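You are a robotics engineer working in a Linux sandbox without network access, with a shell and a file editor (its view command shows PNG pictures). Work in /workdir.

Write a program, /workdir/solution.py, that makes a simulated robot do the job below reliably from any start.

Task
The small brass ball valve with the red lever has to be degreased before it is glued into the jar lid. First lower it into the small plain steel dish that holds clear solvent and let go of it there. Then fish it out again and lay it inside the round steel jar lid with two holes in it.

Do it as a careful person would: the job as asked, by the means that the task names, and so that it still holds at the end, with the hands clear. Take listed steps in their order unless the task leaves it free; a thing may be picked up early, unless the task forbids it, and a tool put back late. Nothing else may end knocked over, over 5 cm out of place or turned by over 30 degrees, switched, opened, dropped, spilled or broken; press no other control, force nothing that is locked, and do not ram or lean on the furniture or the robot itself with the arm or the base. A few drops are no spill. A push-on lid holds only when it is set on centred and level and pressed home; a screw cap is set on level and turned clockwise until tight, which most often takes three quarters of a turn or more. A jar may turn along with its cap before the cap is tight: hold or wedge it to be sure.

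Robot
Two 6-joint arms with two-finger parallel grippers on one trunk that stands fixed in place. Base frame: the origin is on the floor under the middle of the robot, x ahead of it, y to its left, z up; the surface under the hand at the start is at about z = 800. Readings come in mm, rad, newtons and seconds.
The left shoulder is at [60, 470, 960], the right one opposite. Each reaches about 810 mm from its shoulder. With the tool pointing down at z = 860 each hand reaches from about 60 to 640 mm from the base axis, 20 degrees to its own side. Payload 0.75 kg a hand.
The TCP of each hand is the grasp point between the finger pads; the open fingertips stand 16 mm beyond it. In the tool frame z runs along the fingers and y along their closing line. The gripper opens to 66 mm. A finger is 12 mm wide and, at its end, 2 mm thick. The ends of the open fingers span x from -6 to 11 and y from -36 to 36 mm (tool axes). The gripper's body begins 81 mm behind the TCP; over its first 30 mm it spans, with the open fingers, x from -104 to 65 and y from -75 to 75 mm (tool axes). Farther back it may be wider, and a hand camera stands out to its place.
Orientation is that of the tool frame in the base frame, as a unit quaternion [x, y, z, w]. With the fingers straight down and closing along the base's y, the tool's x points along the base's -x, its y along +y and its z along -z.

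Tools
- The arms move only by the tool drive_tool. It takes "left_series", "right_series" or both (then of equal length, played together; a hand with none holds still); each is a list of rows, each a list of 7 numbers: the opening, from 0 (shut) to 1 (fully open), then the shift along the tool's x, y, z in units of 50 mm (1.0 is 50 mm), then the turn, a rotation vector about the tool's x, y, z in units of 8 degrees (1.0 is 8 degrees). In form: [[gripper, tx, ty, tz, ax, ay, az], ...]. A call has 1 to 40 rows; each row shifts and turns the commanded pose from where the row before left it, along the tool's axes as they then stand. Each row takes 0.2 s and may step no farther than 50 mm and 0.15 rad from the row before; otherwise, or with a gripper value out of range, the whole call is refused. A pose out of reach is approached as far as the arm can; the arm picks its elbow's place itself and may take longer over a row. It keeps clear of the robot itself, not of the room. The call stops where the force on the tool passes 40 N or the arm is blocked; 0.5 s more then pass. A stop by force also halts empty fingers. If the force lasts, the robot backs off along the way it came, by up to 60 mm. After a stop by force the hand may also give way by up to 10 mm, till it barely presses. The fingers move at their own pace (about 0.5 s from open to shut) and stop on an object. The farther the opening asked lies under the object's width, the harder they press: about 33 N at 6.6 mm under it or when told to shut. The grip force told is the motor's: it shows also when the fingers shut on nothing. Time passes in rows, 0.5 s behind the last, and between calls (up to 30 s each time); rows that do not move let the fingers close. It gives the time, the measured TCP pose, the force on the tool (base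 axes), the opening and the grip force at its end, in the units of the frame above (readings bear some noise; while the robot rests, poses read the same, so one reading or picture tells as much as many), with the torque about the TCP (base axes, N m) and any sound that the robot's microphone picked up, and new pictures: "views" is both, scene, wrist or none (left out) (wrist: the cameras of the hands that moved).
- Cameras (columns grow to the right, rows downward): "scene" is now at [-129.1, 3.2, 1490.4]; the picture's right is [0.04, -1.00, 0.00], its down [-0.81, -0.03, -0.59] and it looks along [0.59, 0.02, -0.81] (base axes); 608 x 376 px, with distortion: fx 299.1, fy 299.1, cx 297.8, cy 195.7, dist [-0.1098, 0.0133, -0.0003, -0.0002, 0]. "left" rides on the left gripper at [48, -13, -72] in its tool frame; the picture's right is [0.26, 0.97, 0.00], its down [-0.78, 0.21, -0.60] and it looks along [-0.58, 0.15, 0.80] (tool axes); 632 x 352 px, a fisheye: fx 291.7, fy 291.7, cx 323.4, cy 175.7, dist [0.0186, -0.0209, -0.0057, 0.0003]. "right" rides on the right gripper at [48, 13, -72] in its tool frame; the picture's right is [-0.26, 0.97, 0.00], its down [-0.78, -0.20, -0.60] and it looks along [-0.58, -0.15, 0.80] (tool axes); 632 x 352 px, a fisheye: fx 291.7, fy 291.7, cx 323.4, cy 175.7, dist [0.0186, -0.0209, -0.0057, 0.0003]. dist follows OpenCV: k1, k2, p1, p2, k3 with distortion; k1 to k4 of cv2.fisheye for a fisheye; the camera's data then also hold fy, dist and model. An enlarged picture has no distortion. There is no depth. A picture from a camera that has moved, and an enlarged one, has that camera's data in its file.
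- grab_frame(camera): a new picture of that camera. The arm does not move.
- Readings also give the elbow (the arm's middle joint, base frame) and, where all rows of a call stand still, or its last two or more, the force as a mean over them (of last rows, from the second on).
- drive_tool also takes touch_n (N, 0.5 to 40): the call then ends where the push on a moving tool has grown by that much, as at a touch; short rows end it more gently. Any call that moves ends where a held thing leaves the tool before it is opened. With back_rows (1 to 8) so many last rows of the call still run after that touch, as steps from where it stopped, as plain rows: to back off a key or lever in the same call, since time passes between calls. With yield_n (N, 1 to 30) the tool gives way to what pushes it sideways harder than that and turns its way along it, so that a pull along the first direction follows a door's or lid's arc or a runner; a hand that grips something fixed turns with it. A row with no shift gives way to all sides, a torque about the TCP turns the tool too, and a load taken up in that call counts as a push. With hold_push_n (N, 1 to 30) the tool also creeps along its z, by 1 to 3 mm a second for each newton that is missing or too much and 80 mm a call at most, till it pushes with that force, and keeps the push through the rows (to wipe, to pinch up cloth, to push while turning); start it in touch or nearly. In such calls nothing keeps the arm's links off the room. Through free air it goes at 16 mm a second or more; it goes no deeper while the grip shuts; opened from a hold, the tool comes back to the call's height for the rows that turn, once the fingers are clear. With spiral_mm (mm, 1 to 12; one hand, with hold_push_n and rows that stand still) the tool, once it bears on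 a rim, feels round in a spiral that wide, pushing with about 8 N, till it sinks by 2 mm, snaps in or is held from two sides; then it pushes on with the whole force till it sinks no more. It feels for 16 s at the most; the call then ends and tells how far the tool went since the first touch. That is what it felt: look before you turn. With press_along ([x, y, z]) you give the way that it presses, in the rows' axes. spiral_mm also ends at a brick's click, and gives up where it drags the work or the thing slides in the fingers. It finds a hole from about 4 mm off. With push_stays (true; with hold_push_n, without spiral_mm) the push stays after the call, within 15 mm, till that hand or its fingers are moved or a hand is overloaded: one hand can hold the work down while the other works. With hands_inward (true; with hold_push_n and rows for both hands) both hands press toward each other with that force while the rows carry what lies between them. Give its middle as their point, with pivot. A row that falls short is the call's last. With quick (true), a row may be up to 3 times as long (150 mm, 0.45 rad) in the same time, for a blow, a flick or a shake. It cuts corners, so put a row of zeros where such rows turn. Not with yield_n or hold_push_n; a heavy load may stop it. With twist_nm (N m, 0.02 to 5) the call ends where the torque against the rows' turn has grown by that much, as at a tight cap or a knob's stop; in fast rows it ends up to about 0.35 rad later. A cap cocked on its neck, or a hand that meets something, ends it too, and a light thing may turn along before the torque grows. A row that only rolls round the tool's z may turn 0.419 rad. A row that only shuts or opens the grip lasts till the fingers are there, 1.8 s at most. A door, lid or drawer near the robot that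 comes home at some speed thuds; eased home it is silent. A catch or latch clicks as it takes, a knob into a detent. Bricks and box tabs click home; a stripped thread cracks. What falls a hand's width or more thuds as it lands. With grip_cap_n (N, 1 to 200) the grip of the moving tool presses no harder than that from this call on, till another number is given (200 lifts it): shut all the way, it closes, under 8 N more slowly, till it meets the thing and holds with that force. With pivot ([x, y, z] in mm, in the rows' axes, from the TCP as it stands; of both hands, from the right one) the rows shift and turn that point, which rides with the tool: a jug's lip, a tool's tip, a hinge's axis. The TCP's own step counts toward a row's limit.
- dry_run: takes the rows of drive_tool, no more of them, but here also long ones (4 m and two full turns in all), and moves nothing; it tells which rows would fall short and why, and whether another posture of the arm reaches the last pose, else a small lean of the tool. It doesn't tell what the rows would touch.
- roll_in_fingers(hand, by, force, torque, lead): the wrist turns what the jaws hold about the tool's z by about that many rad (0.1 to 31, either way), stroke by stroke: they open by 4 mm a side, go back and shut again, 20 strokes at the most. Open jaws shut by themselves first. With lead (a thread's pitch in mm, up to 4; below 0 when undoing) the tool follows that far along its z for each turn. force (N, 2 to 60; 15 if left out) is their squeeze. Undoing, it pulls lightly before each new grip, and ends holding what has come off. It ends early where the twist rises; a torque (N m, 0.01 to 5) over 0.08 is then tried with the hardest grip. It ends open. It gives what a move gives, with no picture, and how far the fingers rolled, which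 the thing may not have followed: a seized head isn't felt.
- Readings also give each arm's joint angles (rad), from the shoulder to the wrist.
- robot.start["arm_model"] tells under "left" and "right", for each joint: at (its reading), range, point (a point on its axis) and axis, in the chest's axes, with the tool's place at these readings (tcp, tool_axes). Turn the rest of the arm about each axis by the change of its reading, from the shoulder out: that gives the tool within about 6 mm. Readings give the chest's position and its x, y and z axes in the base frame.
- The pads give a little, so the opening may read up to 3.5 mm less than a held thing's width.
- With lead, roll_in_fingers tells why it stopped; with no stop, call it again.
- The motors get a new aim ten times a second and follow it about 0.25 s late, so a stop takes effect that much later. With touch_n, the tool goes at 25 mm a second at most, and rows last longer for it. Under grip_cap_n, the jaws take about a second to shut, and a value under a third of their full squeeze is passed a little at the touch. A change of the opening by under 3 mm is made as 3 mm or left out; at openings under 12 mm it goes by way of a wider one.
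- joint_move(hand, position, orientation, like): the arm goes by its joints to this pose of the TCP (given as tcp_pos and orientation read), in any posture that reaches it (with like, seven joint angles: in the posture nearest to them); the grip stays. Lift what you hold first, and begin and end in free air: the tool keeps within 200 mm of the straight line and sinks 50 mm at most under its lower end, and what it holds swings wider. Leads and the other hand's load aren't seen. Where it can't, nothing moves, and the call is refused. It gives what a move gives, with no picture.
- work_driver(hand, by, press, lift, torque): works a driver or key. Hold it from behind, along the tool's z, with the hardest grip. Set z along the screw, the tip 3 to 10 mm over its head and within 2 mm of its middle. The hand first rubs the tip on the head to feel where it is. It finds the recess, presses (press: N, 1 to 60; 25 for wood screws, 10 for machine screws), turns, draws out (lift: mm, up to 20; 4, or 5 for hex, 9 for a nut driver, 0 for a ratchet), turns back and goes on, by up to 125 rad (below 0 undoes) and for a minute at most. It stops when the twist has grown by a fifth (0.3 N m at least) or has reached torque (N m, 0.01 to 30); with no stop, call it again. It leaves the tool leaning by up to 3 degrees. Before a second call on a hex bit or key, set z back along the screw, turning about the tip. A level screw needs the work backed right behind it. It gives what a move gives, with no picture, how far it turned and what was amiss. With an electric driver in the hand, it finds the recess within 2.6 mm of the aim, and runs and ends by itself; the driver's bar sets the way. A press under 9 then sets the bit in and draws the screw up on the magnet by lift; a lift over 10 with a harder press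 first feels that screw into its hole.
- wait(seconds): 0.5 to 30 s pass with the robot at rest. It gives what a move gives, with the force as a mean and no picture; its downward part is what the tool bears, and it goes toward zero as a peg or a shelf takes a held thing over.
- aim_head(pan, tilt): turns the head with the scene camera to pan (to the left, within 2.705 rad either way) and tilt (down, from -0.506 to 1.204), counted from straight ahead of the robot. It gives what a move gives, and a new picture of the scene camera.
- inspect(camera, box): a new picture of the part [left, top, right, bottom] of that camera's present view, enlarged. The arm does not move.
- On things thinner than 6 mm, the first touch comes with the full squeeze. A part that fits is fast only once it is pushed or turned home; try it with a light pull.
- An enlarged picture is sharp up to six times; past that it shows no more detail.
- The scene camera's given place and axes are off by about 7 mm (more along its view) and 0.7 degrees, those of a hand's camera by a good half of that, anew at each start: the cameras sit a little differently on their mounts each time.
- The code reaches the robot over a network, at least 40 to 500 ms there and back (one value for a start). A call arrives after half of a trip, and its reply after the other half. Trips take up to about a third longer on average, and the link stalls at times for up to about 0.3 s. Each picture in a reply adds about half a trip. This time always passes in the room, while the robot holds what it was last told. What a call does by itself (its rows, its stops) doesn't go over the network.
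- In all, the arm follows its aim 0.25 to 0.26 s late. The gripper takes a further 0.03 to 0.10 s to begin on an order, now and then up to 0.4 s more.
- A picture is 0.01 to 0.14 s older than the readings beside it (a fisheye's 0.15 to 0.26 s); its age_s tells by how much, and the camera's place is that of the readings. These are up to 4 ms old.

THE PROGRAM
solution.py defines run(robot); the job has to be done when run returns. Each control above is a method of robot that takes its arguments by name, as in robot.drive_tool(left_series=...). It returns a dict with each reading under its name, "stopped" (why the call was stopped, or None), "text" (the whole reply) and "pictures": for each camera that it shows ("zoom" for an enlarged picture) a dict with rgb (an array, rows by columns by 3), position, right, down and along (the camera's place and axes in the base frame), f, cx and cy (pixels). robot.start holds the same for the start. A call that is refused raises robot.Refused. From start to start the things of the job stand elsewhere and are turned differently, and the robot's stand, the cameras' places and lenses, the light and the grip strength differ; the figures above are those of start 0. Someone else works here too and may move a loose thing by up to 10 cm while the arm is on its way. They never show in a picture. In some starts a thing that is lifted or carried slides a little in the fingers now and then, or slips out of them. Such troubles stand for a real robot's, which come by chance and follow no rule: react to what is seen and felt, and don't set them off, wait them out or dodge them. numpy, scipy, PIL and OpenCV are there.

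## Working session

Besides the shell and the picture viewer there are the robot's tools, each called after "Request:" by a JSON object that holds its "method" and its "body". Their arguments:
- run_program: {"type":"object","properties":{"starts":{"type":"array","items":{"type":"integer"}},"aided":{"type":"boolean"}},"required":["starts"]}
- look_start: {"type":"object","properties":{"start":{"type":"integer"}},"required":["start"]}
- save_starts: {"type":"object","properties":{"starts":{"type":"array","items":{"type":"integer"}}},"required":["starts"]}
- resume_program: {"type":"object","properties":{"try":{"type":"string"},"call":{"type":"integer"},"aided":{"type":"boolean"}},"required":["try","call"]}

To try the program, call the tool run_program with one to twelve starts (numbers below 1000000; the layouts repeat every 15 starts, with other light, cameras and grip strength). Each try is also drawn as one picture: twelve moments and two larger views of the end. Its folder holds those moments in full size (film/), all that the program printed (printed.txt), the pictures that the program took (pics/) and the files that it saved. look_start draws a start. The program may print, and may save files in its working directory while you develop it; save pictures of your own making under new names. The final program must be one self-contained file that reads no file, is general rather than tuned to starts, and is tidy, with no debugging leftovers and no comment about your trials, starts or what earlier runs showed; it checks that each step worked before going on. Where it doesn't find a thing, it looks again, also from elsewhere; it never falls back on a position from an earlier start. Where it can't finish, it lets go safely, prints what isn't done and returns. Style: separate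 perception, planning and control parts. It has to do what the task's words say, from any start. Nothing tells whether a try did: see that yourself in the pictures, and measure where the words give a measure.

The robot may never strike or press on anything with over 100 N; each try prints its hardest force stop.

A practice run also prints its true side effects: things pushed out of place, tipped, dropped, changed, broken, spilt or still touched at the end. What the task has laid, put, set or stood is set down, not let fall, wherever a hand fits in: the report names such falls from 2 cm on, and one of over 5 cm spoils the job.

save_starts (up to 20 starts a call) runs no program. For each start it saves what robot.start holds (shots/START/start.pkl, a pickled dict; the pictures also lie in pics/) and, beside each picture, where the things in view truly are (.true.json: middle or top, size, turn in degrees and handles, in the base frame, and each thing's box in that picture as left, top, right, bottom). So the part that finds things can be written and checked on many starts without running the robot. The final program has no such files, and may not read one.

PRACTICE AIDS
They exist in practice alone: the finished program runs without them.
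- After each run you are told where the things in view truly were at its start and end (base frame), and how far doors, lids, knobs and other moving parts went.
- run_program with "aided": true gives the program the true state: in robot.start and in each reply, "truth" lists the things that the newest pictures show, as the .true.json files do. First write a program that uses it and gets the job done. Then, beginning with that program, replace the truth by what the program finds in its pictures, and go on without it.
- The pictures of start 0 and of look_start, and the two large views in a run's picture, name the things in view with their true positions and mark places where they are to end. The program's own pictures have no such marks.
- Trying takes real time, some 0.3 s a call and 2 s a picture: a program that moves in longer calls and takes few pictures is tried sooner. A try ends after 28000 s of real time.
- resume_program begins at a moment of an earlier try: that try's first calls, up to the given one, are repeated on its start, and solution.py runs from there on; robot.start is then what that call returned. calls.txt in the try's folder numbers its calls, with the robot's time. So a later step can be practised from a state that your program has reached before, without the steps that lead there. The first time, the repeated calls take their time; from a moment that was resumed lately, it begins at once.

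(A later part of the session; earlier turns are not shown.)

View /workdir/work/m.png

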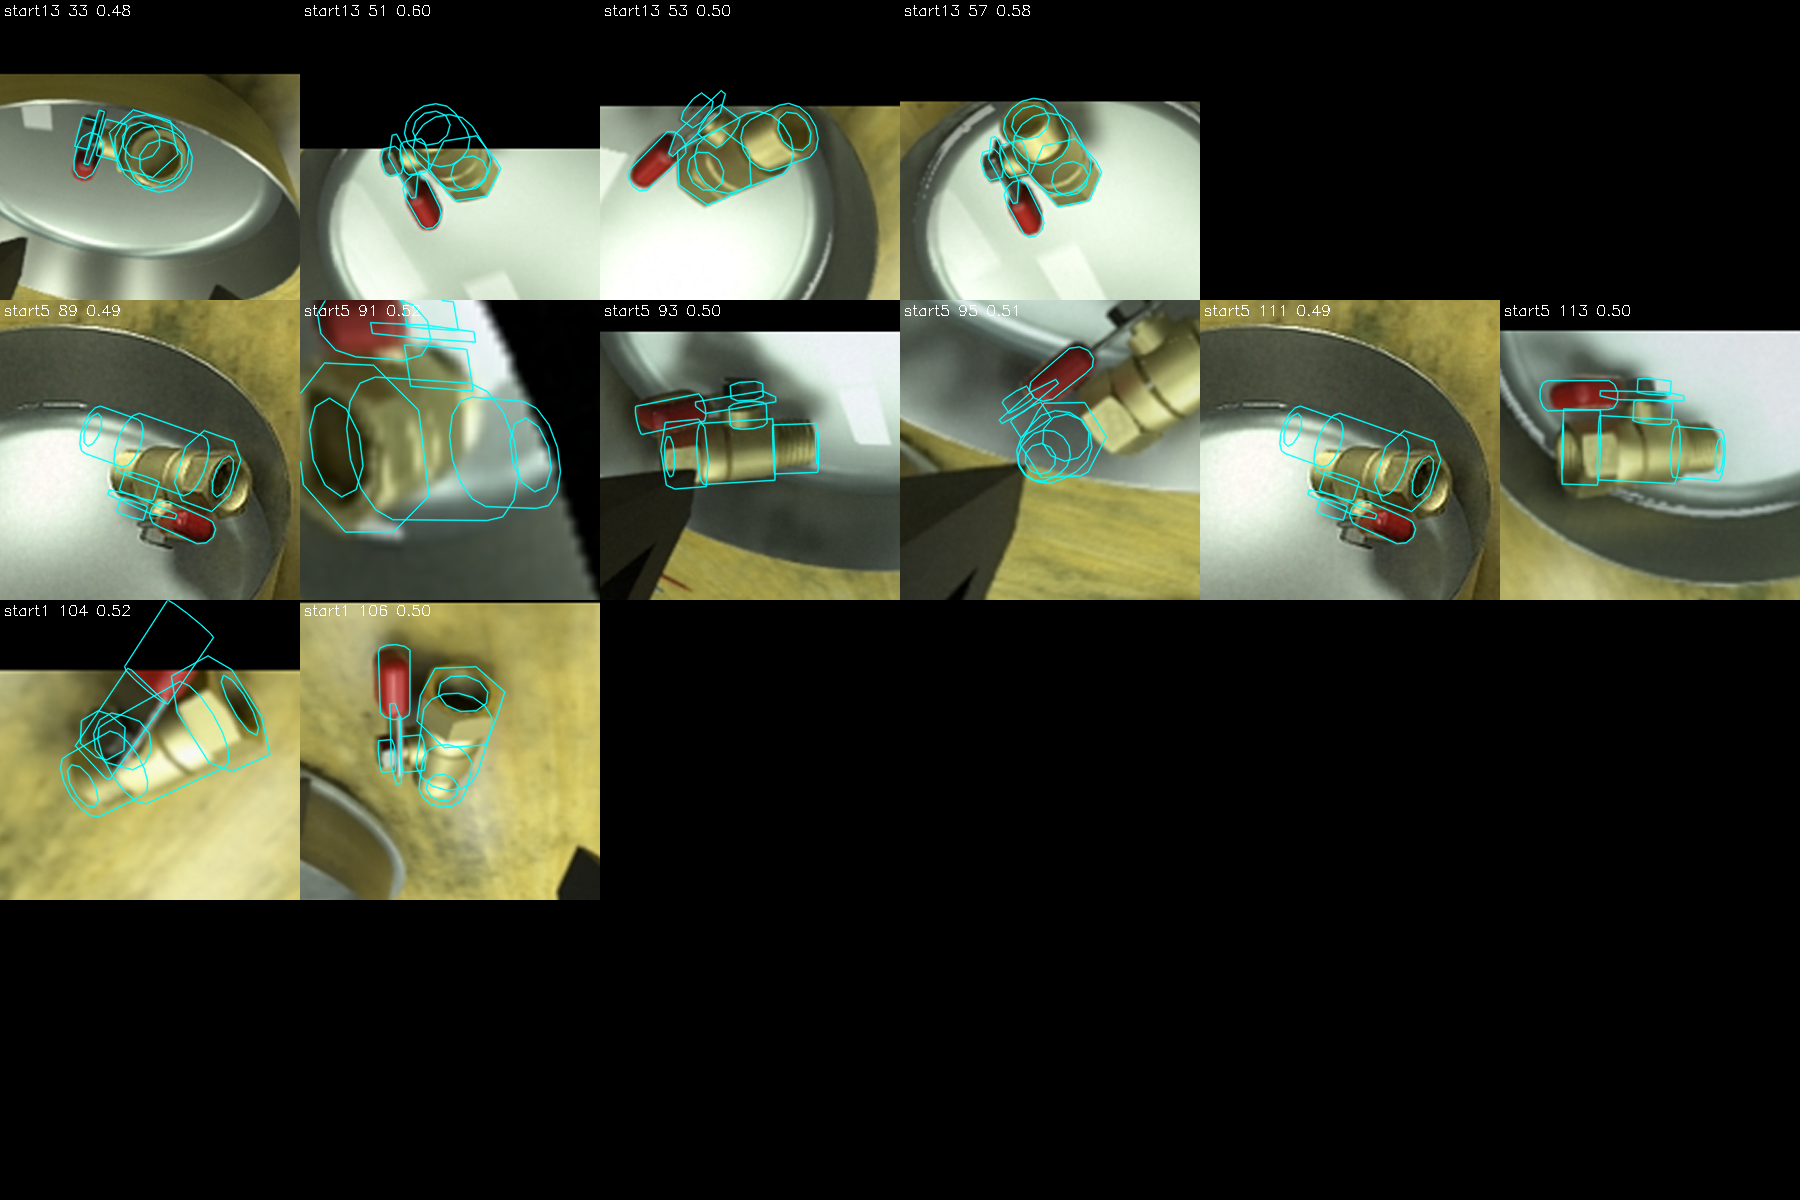

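```bash
cd /workdir && cat build.sh && wc -l src/* && cat src/a_head.py src/b_perc.py
```

```text
#!/bin/sh
cd /workdir; cat src/a_head.py src/b_perc.py src/c_plan.py src/d_ctrl.py src/e_job.py > work/sol.py
if [ "$1" = final ]; then cp work/sol.py solution.py; else cat work/sol.py src/z_dev.py $2 > solution.py; fi
python3 -c "import ast;ast.parse(open('solution.py').read())"
  137 src/a_head.py
  496 src/b_perc.py
  154 src/c_plan.py
  185 src/d_ctrl.py
  306 src/e_job.py
   52 src/z_dev.py
 1330 total
"""Degrease the brass ball valve in the solvent dish, then lay it in the jar lid.

The scene camera yields a top view of the bench, in which the dish, the lid and
the valve are found. The hand camera's pictures are matched to that top view,
which tells where the fingers truly are, whatever the joints read. Each thing is
looked at again just before the hand goes down to it.

Lengths are in mm and angles in rad. "Bench frame" is the frame of the top view.
"""
import functools
import itertools
from dataclasses import dataclass, replace

import cv2
import numpy as np
from scipy.optimize import least_squares
from scipy.spatial.transform import Rotation

BENCH_Z = 800.0
WORK_X = (150, 870)
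WORK_Y = (-520, 520)
UP = np.array([0.0, 0.0, 1.0])

FULL_GAP = 66.0
TIP_Z = 16.0                # the fingertips stand this far beyond the TCP
TIP_HALF_WIDTH = 5.3
# Cross-sections of a finger: z, x from, x to, and y from, y to beyond half the gap.
FINGER_SECTIONS = ((16, -5.3, 5.3, 0, 2), (-28, -21, 15, 4, 21),
                   (-44, -28, 26, 5, 26), (-56, -30, 26, 6, 27))

VALVE_RADIUS = 8.5
VALVE_ENDS = (-17.7, 22.0)  # along the bore, from the stem
STEM_LENGTH = 18.2          # from the bore's axis to the top of the nut
RIM_HEIGHT = 31.0           # of the dish and the lid
FLOORS = {"dish": 3.0, "lid": 1.5}      # their floors' heights over the bench


class Trouble(Exception):
    """A step cannot be finished."""


# ------------------------------------------------------------------ geometry

def turn(rotvec):
    return Rotation.from_rotvec(rotvec).as_matrix()


def rotvec(matrix):
    return Rotation.from_matrix(matrix).as_rotvec()


def heading(angle):
    return np.array([np.cos(angle), np.sin(angle), 0.0])


def wrap(angle):
    return (angle + np.pi) % (2 * np.pi) - np.pi


def flat_distance(a, b):
    return np.linalg.norm((np.asarray(a) - b)[..., :2], axis=-1)


@dataclass(frozen=True)
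class Pose:
    """A place, and the axes of a frame as the columns of a matrix."""
    pos: np.ndarray
    axes: np.ndarray

    def apply(self, points):
        return np.asarray(points) @ self.axes.T + self.pos

    def then(self, local):
        return Pose(self.apply(local.pos), self.axes @ local.axes)

    def inverse(self):
        return Pose(-self.pos @ self.axes, self.axes.T)

    def shifted(self, by):
        return Pose(self.pos + by, self.axes)


def finger_blocks(gap):
    """Both fingers as convex blocks of eight corners in the tool frame, tip first."""
    blocks = []
    for side in (-1, 1):
        rings = [[(x, side * (gap / 2 + y), z) for x, y in ((x0, y0), (x1, y0), (x1, y1), (x0, y1))]
                 for z, x0, x1, y0, y1 in FINGER_SECTIONS]
        blocks += [np.array(near + far, float) for near, far in zip(rings, rings[1:])]
    return blocks


@dataclass(frozen=True)
class Vessel:
    """The dish or the lid; its centre lies on the bench."""
    centre: np.ndarray
    radius: float
    floor: float = BENCH_Z

    def holds(self, point, margin=0.0):
        return flat_distance(point, self.centre) < self.radius - margin


def floor_under(point, vessels):
    return max([BENCH_Z] + [vessel.floor for vessel in vessels if vessel.holds(point)])


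def resting_height(pitch):
    """The height of the valve's centre over the floor that its lower end rests on."""
    return VALVE_RADIUS * np.cos(pitch) + max(VALVE_ENDS[1] * np.sin(pitch), -14 * np.sin(pitch))


@dataclass(frozen=True)
class Valve:
    """The resting valve. Its centre is where the stem meets the bore; yaw points to the
    hexagon end, pitch lowers that end, and at roll 0 the stem points level to the right."""
    centre: np.ndarray
    yaw: float
    roll: float
    pitch: float = 0.0
    score: float = 0.0

    @staticmethod
    def of(pose, floor):
        """The valve as it would lie if let go in this pose just over a floor."""
        yaw, _, roll = Rotation.from_matrix(pose.axes).as_euler("ZYX")
        return Valve(np.array([*pose.pos[:2], floor + VALVE_RADIUS]), yaw, roll)

    @property
    def pose(self):
        return Pose(self.centre, Rotation.from_euler("ZYX", [self.yaw, self.pitch, self.roll]).as_matrix())

    @property
    def floor(self):
        return self.centre[2] - resting_height(self.pitch)


# ---------------------------------------------------------------- perception

@dataclass(frozen=True)
class View:
    """A picture with its camera; free marks the pixels that no finger covers."""
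    rgb: np.ndarray
    free: np.ndarray
    pose: Pose
    focal: np.ndarray
    middle: np.ndarray
    model: str = None
    dist: np.ndarray = None

    @staticmethod
    def of(picture):
        axes = np.array([picture["right"], picture["down"], picture["along"]], float).T
        rgb = np.ascontiguousarray(picture["rgb"], np.uint8)
        return View(rgb, np.ones(rgb.shape[:2], np.uint8),
                    Pose(np.array(picture["position"], float), turn(rotvec(axes))),
                    np.array([picture["f"], picture.get("fy", picture["f"])], float),
                    np.array([picture["cx"], picture["cy"]], float),
                    picture.get("model"), picture.get("dist"))

    def project(self, points):
        x, y, z = np.moveaxis(self.pose.inverse().apply(points), -1, 0)
        k = self.dist
        if self.model == "fisheye":
            r = np.hypot(x, y) + 1e-9
            t = np.minimum(np.arctan2(r, z), 1.4)
            gain = t * np.polyval([k[3], k[2], k[1], k[0], 1], t * t) / r
        else:
            gain = 1 / np.maximum(z, 1e-3)
            if self.model == "radial":
                gain *= np.polyval([k[4], k[1], k[0], 1], np.minimum((x * x + y * y) * gain ** 2, 2.5))
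        return np.stack([x * gain, y * gain], -1) * self.focal + self.middle

    def rays(self, pixels):
        flat = (np.asarray(pixels, float).reshape(-1, 1, 2) - self.middle) / self.focal
        if self.model == "fisheye":
            flat = cv2.fisheye.undistortPoints(flat, np.eye(3), np.array(self.dist, float))
        elif self.model == "radial":
            flat = cv2.undistortPoints(flat, np.eye(3), np.array(self.dist, float))
        rays = np.c_[flat.reshape(-1, 2), np.ones(len(flat))] @ self.pose.axes.T
        return rays / np.linalg.norm(rays, axis=1, keepdims=True)

    def sample(self, points):
        """The colours at a 2-D array of points, and which of these are in sight."""
        pixels = self.project(points).astype(np.float32)
        return (cv2.remap(self.rgb, pixels, None, cv2.INTER_LINEAR, borderMode=cv2.BORDER_REPLICATE),
                cv2.remap(self.free, pixels, None, cv2.INTER_NEAREST) > 0)

    def without(self, blocks):
        """The same view with convex blocks, given by their corners, and the lens's dark corners masked."""
        free = self.free.copy()
        for corners in blocks:
            outline = np.concatenate([np.linspace(a, b, 5) for a, b in itertools.combinations(corners, 2)])
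            cv2.fillConvexPoly(free, cv2.convexHull(self.project(outline).astype(np.int32)), 0)
        if self.model == "fisheye":
            rows, cols = np.indices(free.shape)
            free[np.hypot(cols - self.middle[0], rows - self.middle[1]) > 1.06 * self.focal[0]] = 0
        return replace(self, free=cv2.erode(free, np.ones((7, 7), np.uint8)))


def hit_level(origin, rays, z):
    return origin + rays * ((z - origin[2]) / np.minimum(rays[:, 2], -1e-3))[:, None]


def level_grid(xs, ys, z):
    return np.stack(np.broadcast_arrays(xs[:, None], ys[None, :], z), -1).astype(np.float32)


def masked_blur(image, mask, sigma):
    weight = mask.astype(np.float32) if image.ndim == 2 else mask.astype(np.float32)[..., None]
    total = np.maximum(cv2.GaussianBlur(weight, (0, 0), sigma), 1e-3).reshape(weight.shape)
    return cv2.GaussianBlur(image * weight, (0, 0), sigma) / total


def peak(scores):
    """The highest score's (row, column) to a fraction of a cell, and that score."""
    i, j = np.unravel_index(scores.argmax(), scores.shape)
    place = np.array([i, j], float)
    for axis, (line, k) in enumerate(((scores[:, j], i), (scores[i], j))):
        if 0 < k < len(line) - 1:
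            place[axis] += 0.5 * (line[k - 1] - line[k + 1]) / (line[k - 1] - 2 * line[k] + line[k + 1] - 1e-9)
    return place, float(scores[i, j])


def yellowness(rgb):
    """Near 0 on steel, whether bright or dark, and well above it on the bench."""
    colour = cv2.GaussianBlur(rgb.astype(np.float32), (0, 0), 0.8)
    warm = colour[..., :2].mean(-1)
    return (warm - colour[..., 2]) / (warm + 25)


def redness(rgb):
    r, g, b = np.moveaxis(rgb.astype(np.float32), -1, 0)
    return (r - g - 0.6 * np.abs(g - b)) / (r + 30)


def grain(rgb, seen):
    """The bench's fine pattern, free of shading, and where bare bench is seen."""
    bare = seen & (yellowness(rgb) > 0.12) & (redness(rgb) < 0.1) & (rgb[..., 1] > 40)
    bare = cv2.erode(bare.astype(np.uint8), np.ones((5, 5), np.uint8)) > 0
    light = np.log(rgb[..., :2].astype(np.float32).mean(-1) + 10)
    fine = (masked_blur(light, bare, 1.0) - masked_blur(light, bare, 5.0)) * bare
    return np.clip(fine / (np.sqrt(masked_blur(fine * fine, bare, 8.0)) + 0.006), -2.5, 2.5), bare


class BenchMap:
    """A top view of the bench's grain at 1 mm a pixel, to locate a camera by."""
    PATCH = 18
    LEAST_MATCHES = 25

    def __init__(self, views):
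        self.views = views
        self.grid = level_grid(np.arange(*WORK_X), np.arange(*WORK_Y), BENCH_Z)
        layers = [grain(*view.sample(self.grid)) for view in views]
        count = sum(bare.astype(np.float32) for _, bare in layers)
        self.pattern = sum(fine for fine, _ in layers) / np.maximum(count, 1)
        self.known = count > 0

    def _matches(self, view, reach):
        """Rays of the view, in its own axes, and the map's points that they show."""
        rgb, seen = view.sample(self.grid)
        offset = self.grid - view.pose.pos.astype(np.float32)
        sharp = (offset ** 2).sum(-1) / np.abs(offset[..., 2]) < 2.2 * view.focal[0]
        fine, bare = grain(rgb, seen & sharp)
        half, wide = self.PATCH, self.PATCH + reach
        usable = (cv2.blur(bare.astype(np.float32), (2 * half + 1,) * 2) > 0.8) & self.known
        pairs = []
        for i, j in np.argwhere(usable[wide:-wide:12, wide:-wide:12]) * 12 + wide:
            place, score = peak(cv2.matchTemplate(
                self.pattern[i - wide:i + wide + 1, j - wide:j + wide + 1],
                fine[i - half:i + half + 1, j - half:j + half + 1], cv2.TM_CCOEFF_NORMED))
            if score > 0.3 and np.abs(place - reach).max() < reach:
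                pairs.append([self.grid[i, j], self.grid[i, j] + [*(place - reach), 0]])
        if len(pairs) < self.LEAST_MATCHES:
            return None
        expected, shown = np.swapaxes(np.array(pairs, float), 0, 1)
        _, agree = cv2.findHomography(expected[:, :2], shown[:, :2], cv2.RANSAC,
                                      1.5 + reach / 40, maxIters=5000)
        if agree is None or agree.sum() < max(self.LEAST_MATCHES, 0.2 * len(pairs)):
            return None
        agree = agree.ravel() > 0
        return view.pose.inverse().apply(expected[agree]), shown[agree]

    def _fit(self, view, rays, shown, free_tilt):
        """The view's pose and, if freed, the scene camera's tilt that fit the matches."""
        eye = self.views[0].pose.pos

        def unpack(x):
            tilt = turn([*x[6:] / 700, 0]) if free_tilt else np.eye(3)
            return Pose(view.pose.pos + x[:3], turn(x[3:6] / 200) @ view.pose.axes), tilt

        def misfit(x):
            pose, tilt = unpack(x)
            apart = (hit_level(pose.pos, rays @ pose.axes.T, BENCH_Z)
                     - hit_level(eye, (shown - eye) @ tilt.T, BENCH_Z))
            return np.r_[apart[:, :2].ravel(), 0.02 * x[6:]]

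        return unpack(least_squares(misfit, np.zeros(8 if free_tilt else 6), loss="soft_l1", f_scale=0.5).x)

    def locate(self, view, reaches=(20, 5)):
        """The view with its camera's true pose in the bench frame, or None."""
        for reach in reaches:
            matches = self._matches(view, reach)
            if matches is None:
                return None
            view = replace(view, pose=self._fit(view, *matches, False)[0])
        return view

    def scene_tilt(self, located):
        """The turn of the scene camera that makes the map agree best with a located view."""
        matches = self._matches(located, 4)
        return np.eye(3) if matches is None else self._fit(located, *matches, True)[1]


def camera_mount(view, tool, gap):
    """Where the hand camera truly sits in the tool frame, from the two fingertips
    in an enlarged picture of the bare bench; None if they are not plain to see."""
    mount = tool.inverse().then(view.pose)
    view = replace(view, pose=mount)
    grey = cv2.GaussianBlur(view.rgb[..., :2].mean(-1).astype(np.float32), (0, 0), 0.7)
    corners, rays = [], []
    for side in (-1, 1):
        corner = np.array([TIP_HALF_WIDTH, side * (gap / 2 + 0.4), TIP_Z])
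        pixel, beyond, aside = view.project(corner + [[0, 0, 0], [0.6, -side, 0.6], [0, 13, 0]])
        rows, cols = np.indices(grey.shape)
        window = np.hypot(cols - pixel[0], rows - pixel[1]) < np.linalg.norm(aside - pixel)
        if not window.any():
            return None
        dark = window & (grey < np.percentile(grey[window], [2, 70]) @ [0.6, 0.4])
        count, labels, stats, _ = cv2.connectedComponentsWithStats(dark.astype(np.uint8))
        if count < 2:
            return None
        finger = np.argwhere(labels == 1 + stats[1:, cv2.CC_STAT_AREA].argmax())[:, ::-1]
        corners.append(corner)
        rays.append(view.rays(finger[np.argsort(finger @ (beyond - pixel))[-3:]].mean(0))[0])
    fit = least_squares(lambda pos: np.cross(np.array(corners) - pos, rays).ravel(), mount.pos)
    if np.abs(fit.fun).max() > 1.5 or np.linalg.norm(fit.x - mount.pos) > 22:
        return None
    return Pose(fit.x, mount.axes)


def yellow_top_view(views, xs, ys, z):
    """The yellowness on a level, merged from the views, and where it is seen."""
    grid = level_grid(xs, ys, z)
    samples = [view.sample(grid) for view in views]
    count = sum(seen.astype(np.float32) for _, seen in samples)
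    return sum(yellowness(rgb) * seen for rgb, seen in samples) / np.maximum(count, 1), count > 0


def rim_edges(views, points, spokes):
    """How sharply steel gives way to bench at points along the spokes, and which are in sight.

    Where the outer wall faces the camera it may mirror something dark instead."""
< truncated lines 366-380 >
...st complete circle of edges near a guess.

    Returns the vessel, the share of its rim that is in sight, and the share of
    that part at which the edge is there."""
    angles = np.linspace(0, 2 * np.pi, 120, endpoint=False)
    spokes = np.stack([np.cos(angles), np.sin(angles), 0 * angles], -1)
    radii = guess.radius + np.arange(-28, 28.1, 0.5)
    edges, in_sight = rim_edges(views, guess.centre + UP * RIM_HEIGHT + spokes[:, None] * radii[:, None], spokes)
    shifts = np.array(list(itertools.product(range(-12, 13), range(-12, 13), range(-size_slack, size_slack + 1))))
    circles = np.searchsorted(radii, guess.radius + shifts[:, :2] @ spokes[:, :2].T + shifts[:, 2:])
    each = np.arange(len(spokes))
    best = circles[np.clip(edges, 0, 0.2)[each, circles].sum(1).argmax()]
    in_sight = in_sight[each, best]
    edges *= np.abs(radii - radii[best, None]) < 3
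    edge = in_sight & (edges.max(1) > 0.07)
    if edge.sum() < 12:
        return guess, in_sight.mean(), 0.0
    rim = (guess.centre + spokes * radii[edges.argmax(1), None])[edge]
    fit = least_squares(lambda x: flat_distance(rim, [*x[:2], 0]) - x[2], [*guess.centre[:2], guess.radius],
                        loss="cauchy", f_scale=1.0)
    vessel = replace(guess, centre=np.array([*fit.x[:2], BENCH_Z]), radius=fit.x[2])
    return vessel, in_sight.mean(), (np.abs(fit.fun) < 2.0).sum() / in_sight.sum()


def rim_candidates(views, xs, ys, radii, most):
    """The places on a 2 mm grid where a grey disc of one of the radii stands out most."""
    yellow, seen = yellow_top_view(views, xs, ys, BENCH_Z + RIM_HEIGHT)
    slopes = [cv2.Sobel(yellow, cv2.CV_32F, dx, 1 - dx, scale=0.25) for dx in (0, 1)]
    sure = cv2.erode(seen.astype(np.uint8), np.ones((5, 5), np.uint8))
    slopes = [slope * sure / (np.hypot(*slopes) + 0.06) for slope in slopes]
    scores = []
    for radius in radii:
        span = np.arange(-int(radius / 2) - 4, int(radius / 2) + 5) * 2.0
        spokes = np.meshgrid(span, span, indexing="ij")
        distance = np.hypot(*spokes) + 1e-6
        ring = np.exp(-0.5 * ((distance - radius) / 2) ** 2)
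        scores.append(sum(cv2.filter2D(slope, -1, ring / ring.sum() * spoke / distance,
                                       borderType=cv2.BORDER_CONSTANT)
                          for slope, spoke in zip(slopes, spokes)))
    scores, found = np.array(scores), []
    for _ in range(most):
        k, i, j = np.unravel_index(scores.argmax(), scores.shape)
        found.append(Vessel(np.array([xs[i], ys[j], BENCH_Z]), float(radii[k])))
        scores[:, max(i - 20, 0):i + 21, max(j - 20, 0):j + 21] = -1
    return found


def count_holes(views, vessel):
    """How many round spots of bench show through the vessel's floor."""
    span = np.arange(-0.62 * vessel.radius, 0.62 * vessel.radius, 0.5)
    yellow, seen = yellow_top_view(views, vessel.centre[0] + span, vessel.centre[1] + span, BENCH_Z)
    floor = seen & (np.hypot(span[:, None], span[None, :]) < 0.62 * vessel.radius)
    if not floor.any():
        return 0
    spots = floor & (yellow > np.median(yellow[floor]) + 0.15)
    stats = cv2.connectedComponentsWithStats(spots.astype(np.uint8))[2][1:]
    return sum(14 < width < 44 and 14 < height < 44 and area > 0.55 * width * height
               for _, _, width, height, area in stats)


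def find_vessels(views):
    """The dish and the lid, by name, as far as they are seen: the lid has holes,
    and the dish is the smallest of the plain vessels."""
    xs, ys = np.arange(*WORK_X, 2.0), np.arange(*WORK_Y, 2.0)
    found = {}
    for guess in rim_candidates(views, xs, ys, np.arange(52, 90, 2), 5):
        vessel, in_sight, support = fit_rim(views, guess, 9)
        if in_sight < 0.6 or support < 0.55:
            continue
        if count_holes(views, vessel) == 2:
            found.setdefault("lid", vessel)
        elif "dish" not in found or vessel.radius < found["dish"].radius:
            found["dish"] = vessel
    return {name: replace(vessel, floor=BENCH_Z + FLOORS[name]) for name, vessel in found.items()}


def refind_vessel(views, vessel, reach):
    """The vessel's present place within reach of its last one, or None."""
    span = np.arange(-reach - vessel.radius - 10, reach + vessel.radius + 10, 2.0)
    guesses = rim_candidates(views, vessel.centre[0] + span, vessel.centre[1] + span, [vessel.radius], 3)
    good = []
    for guess in [vessel] + guesses:
        found, in_sight, support = fit_rim(views, replace(vessel, centre=guess.centre), 3)
        moved = flat_distance(found.centre, vessel.centre)
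        least_in_sight, least_support = (0.2, 0.5) if moved < 6 else (0.33, 0.6)
        if (moved < reach and abs(found.radius - vessel.radius) < 4.5
                and in_sight > least_in_sight and support > least_support):
            good.append((in_sight * support, replace(vessel, centre=found.centre)))
    return max(good, key=lambda pair: pair[0])[1] if good else None


def prism(start, end, across, radii, sides, material):
    """A convex part: its middle, material, faces and their outward normals."""
    start, end, across = (np.array(v, float) for v in (start, end, across))
    along = (end - start) / np.linalg.norm(end - start)
    angles = np.linspace(0, 2 * np.pi, sides, endpoint=False) + (np.pi / 4 if sides == 4 else 0)
    ring = (np.outer(np.cos(angles), across) * radii[0]
            + np.outer(np.sin(angles), np.cross(along, across)) * radii[1])
    faces = [start + ring, end + ring]
    faces += [np.array([start + a, start + b, end + b, end + a]) for a, b in zip(ring, np.roll(ring, -1, 0))]
    normals = np.cross(np.roll(ring, -1, 0) - ring, along)
    normals = np.vstack([-along, along, normals / np.linalg.norm(normals, axis=1, keepdims=True)])
    return (start + end) / 2, material, faces, normals


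class ValveModel:
    """Draws the valve as a camera would see it, and fits that drawing to a picture."""
    SCALE = 1.6             # pixels a mm
    HALF = 58               # half the drawing's width in pixels
    WIDE = 130              # half the width of the picture's part that it is laid on
    LEVER = np.array([np.cos(0.42), 0, np.sin(0.42)])
    GRIP = LEVER * 20.2 + [0, -14.2, 0]
    BRASS, STEEL, RED, BORE = (1.0, 0.9, 0.42), (0.75, 0.75, 0.72), (0.85, 0.14, 0.16), (0.3, 0.2, 0.05)

    def __init__(self):
        x, y, _ = np.eye(3)
        plate = -14.2 * y
        self.parts = [
            prism(VALVE_ENDS[0] * x, -6.2 * x, y, (6.7, 6.7), 14, self.BRASS),
            prism(-6.2 * x, 13 * x, y, (8.4, 8.4), 14, self.BRASS),
            prism(13 * x, VALVE_ENDS[1] * x, y, (9.8, 9.8), 6, self.BRASS),
            prism((VALVE_ENDS[0] - 0.1) * x, VALVE_ENDS[0] * x, y, (4.6, 4.6), 10, self.BORE),
            prism(VALVE_ENDS[1] * x, (VALVE_ENDS[1] + 0.1) * x, y, (5.7, 5.7), 10, self.BORE),
            prism(-7.5 * y, -12.5 * y, x, (4.8, 4.8), 10, self.BRASS),
            prism(plate - 6 * self.LEVER, plate + 12.5 * self.LEVER, y, (0.9, 6.2), 4, self.STEEL),
            prism(-14.8 * y, -STEM_LENGTH * y, x, (4.1, 4.1), 6, self.STEEL),
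            prism(plate + 12.5 * self.LEVER, plate + 28 * self.LEVER, y, (3.6, 5.0), 10, self.RED)]
        self.corners = np.vstack([np.vstack(faces[:2]) for _, _, faces, _ in self.parts])
        self.box = np.array(list(itertools.product(*zip(self.corners.min(0), self.corners.max(0)))))

    def _resting(self, pitches):
        """Valves at the origin in all turns in which neither lever nor nut would be under the floor."""
        for roll, pitch in itertools.product(np.radians(range(-180, 180, 30)), np.radians(pitches)):
            valve = Valve(np.zeros(3), 0.0, roll, pitch)
            if valve.pose.apply(self.corners)[:, 2].min() > valve.floor - 3:
                yield from (replace(valve, yaw=yaw) for yaw in np.radians(range(-180, 180, 15)))

    def _draw(self, valve, lens, corner, ground):
        """The valve over its shadow, in the part of the lens's picture that begins at corner."""
        size, pose = 2 * self.HALF + 1, valve.pose

        def pixels(points):
            return ((lens.project(points) - corner) * 16).astype(np.int32)

        shade = np.zeros((size, size), np.float32)
        for _, _, faces, _ in self.parts[:3] + self.parts[5:8]:
            foot = pose.apply(np.vstack(faces[:2]))
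            foot[:, 2] = valve.floor
            cv2.fillConvexPoly(shade, cv2.convexHull(pixels(foot)), 0.7, shift=4)
        image = ((1 - cv2.GaussianBlur(shade, (0, 0), 3 * self.SCALE))[..., None] * ground).astype(np.uint8)
        eye = pose.inverse().apply(lens.pose.pos)
        for middle, material, faces, normals in sorted(self.parts, key=lambda p: -np.linalg.norm(p[0] - eye)):
            sight = (middle - eye) / np.linalg.norm(middle - eye)
            facing, upward = normals @ sight, normals @ pose.axes[2]
            if material == self.RED:
                light = 120 + 60 * upward
            else:
                light = 75 + 130 * np.clip(sight @ pose.axes[2] - 2 * facing * upward, 0, 1) ** 2
            outlines = np.split(pixels(pose.apply(np.vstack(faces))), np.cumsum([len(f) for f in faces]))
            for k in np.flatnonzero(facing < 0):
                cv2.fillConvexPoly(image, outlines[k], [c * light[k] for c in material], cv2.LINE_AA, shift=4)
        return image

    def _features(self, rgb, seen):
        light = np.log(rgb.astype(np.float32).mean(-1) + 20)
        layers = np.dstack([light, 1.2 * np.maximum(redness(rgb), 0), 1.2 * yellowness(rgb)])
        return (masked_blur(layers, seen, 1.0) - masked_blur(layers, seen, 6.0)) * seen[..., None]

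    def _matcher(self, view, target, floor):
        """A function that shifts a valve near target over the floor to where its drawing matches best."""
        eye = view.pose.pos
        distance = np.linalg.norm(target - eye)
        along = (target - eye) / distance
        right = np.cross(along, UP + [1e-3, 0, 0])
        right /= np.linalg.norm(right)
        down = np.cross(along, right)
        span = np.arange(-self.WIDE, self.WIDE + 1) / self.SCALE
        rgb, seen = view.sample(target + span[None, :, None] * right + span[:, None, None] * down)
        lens = View(rgb, seen, Pose(eye, np.array([right, down, along]).T),
                    np.full(2, distance * self.SCALE), np.full(2, self.WIDE))
        near = seen & (np.hypot(span[:, None], span[None, :]) < 40)
        ground = np.median(rgb[near], 0) if near.any() else np.ones(3)
        ground *= min((190 if yellowness(ground[None, None]) < 0.2 else 105) / ground.mean(), 1)
        shown = self._features(rgb, seen)

        def match(valve, slack):
            middle = lens.project(valve.centre)
            left, top = corner = np.rint(middle).astype(int) - self.HALF
            size = 2 * self.HALF + 1
            if corner.min() < slack or corner.max() + size + slack > len(span):
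                return replace(valve, score=0.0)
            drawn = self._features(self._draw(valve, lens, corner, ground), np.ones((size, size), bool))
            window = shown[top - slack:top + size + slack, left - slack:left + size + slack]
            place, product = peak(cv2.matchTemplate(window, drawn, cv2.TM_CCORR))
            i, j = np.rint(place).astype(int)
            covered = cv2.GaussianBlur((drawn ** 2).sum(-1), (0, 0), 2.0) > 0.004
            score = product / np.sqrt((drawn ** 2).sum() * (window[i:i + size, j:j + size][covered] ** 2).sum() + 1e-9)
            centre = hit_level(eye, lens.rays(middle + place[::-1] - slack), floor + resting_height(valve.pitch))[0]
            return replace(valve, centre=centre, score=float(score) - (0.05 if valve.pitch else 0))

        return match

    def _refine(self, match, valve, steps):
        for step in steps:
            trials = [valve]
            for change in (-step, step):
                trials.append(replace(valve, yaw=wrap(valve.yaw + change)))
                trials.append(replace(valve, roll=wrap(valve.roll + 1.5 * change)))
                if valve.pitch:
                    trials.append(replace(valve, pitch=valve.pitch + change))
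            valve = max((match(trial, 4) for trial in trials), key=lambda fit: fit.score)
        return valve

    def track(self, view, valve):
        """The best fit close to a known pose."""
        match = self._matcher(view, valve.centre, valve.floor)
        return self._refine(match, match(valve, 12), (0.14, 0.14, 0.07, 0.07, 0.03, 0.03))

    def fit(self, view, grip_ray, floor, pitches):
        """The valve that best explains a red spot seen along grip_ray."""
        eye = view.pose.pos
        match = self._matcher(view, hit_level(eye, grip_ray[None], floor + 2 * VALVE_RADIUS)[0], floor)
        fits = []
        for valve in self._resting(pitches):
            arm = valve.pose.apply(self.GRIP)
            grip = hit_level(eye, grip_ray[None], floor - valve.floor + arm[2])[0]
            fits.append(match(replace(valve, centre=grip - arm), 6))
        fits = [self._refine(match, fit, (0.14, 0.07)) for fit in sorted(fits, key=lambda fit: -fit.score)[:5]]
        return self.track(view, max(fits, key=lambda fit: fit.score))


def red_spots(view):
    """The rays to the red spots that have the size of the lever's grip, where the
    work area is seen from near and steep enough to judge them."""
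    red = (redness(cv2.GaussianBlur(view.rgb, (0, 0), 0.7)) > 0.17) & (view.free > 0)
    count, _, stats, middles = cv2.connectedComponentsWithStats(red.astype(np.uint8))
    rays = []
    for k in range(1, count):
        ray = view.rays(middles[k])[0]
        place = hit_level(view.pose.pos, ray[None], BENCH_Z + 2 * VALVE_RADIUS)[0]
        pixel = np.linalg.norm(place - view.pose.pos) / view.focal[0]
        in_area = WORK_X[0] < place[0] < WORK_X[1] and WORK_Y[0] < place[1] < WORK_Y[1]
        sized = 20 < stats[k, cv2.CC_STAT_AREA] * pixel ** 2 < 330 and stats[k, 2:4].max() * pixel < 28
        if in_area and sized and pixel < 1.0 and ray[2] < -0.24:
            rays.append(ray)
    return rays


def find_valve(views, vessels, model, last=None):
    """The best fitting valve in the views, or None. Less is asked of one that lies as it
    last did, and one that leans on its lever or a wall is tried if no level one fits well."""
    def merit(fit):
        unmoved = last and flat_distance(fit.centre, last.centre) < 4 and abs(wrap(fit.yaw - last.yaw)) < 0.2
        return fit.score + (0.1 if unmoved else 0.0)

    fits = [model.track(view, last) for view in views if last is not None]
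    for pitches in ([0], [-45, -20, 20, 45]):
        for view in views:
            for ray in red_spots(view):
                place = hit_level(view.pose.pos, ray[None], BENCH_Z + 2 * VALVE_RADIUS)[0]
                fits.append(model.fit(view, ray, floor_under(place, vessels), pitches))
        if any(merit(fit) > 0.55 for fit in fits):
            break
    return max((fit for fit in fits if merit(fit) > 0.48), key=merit, default=None)
```

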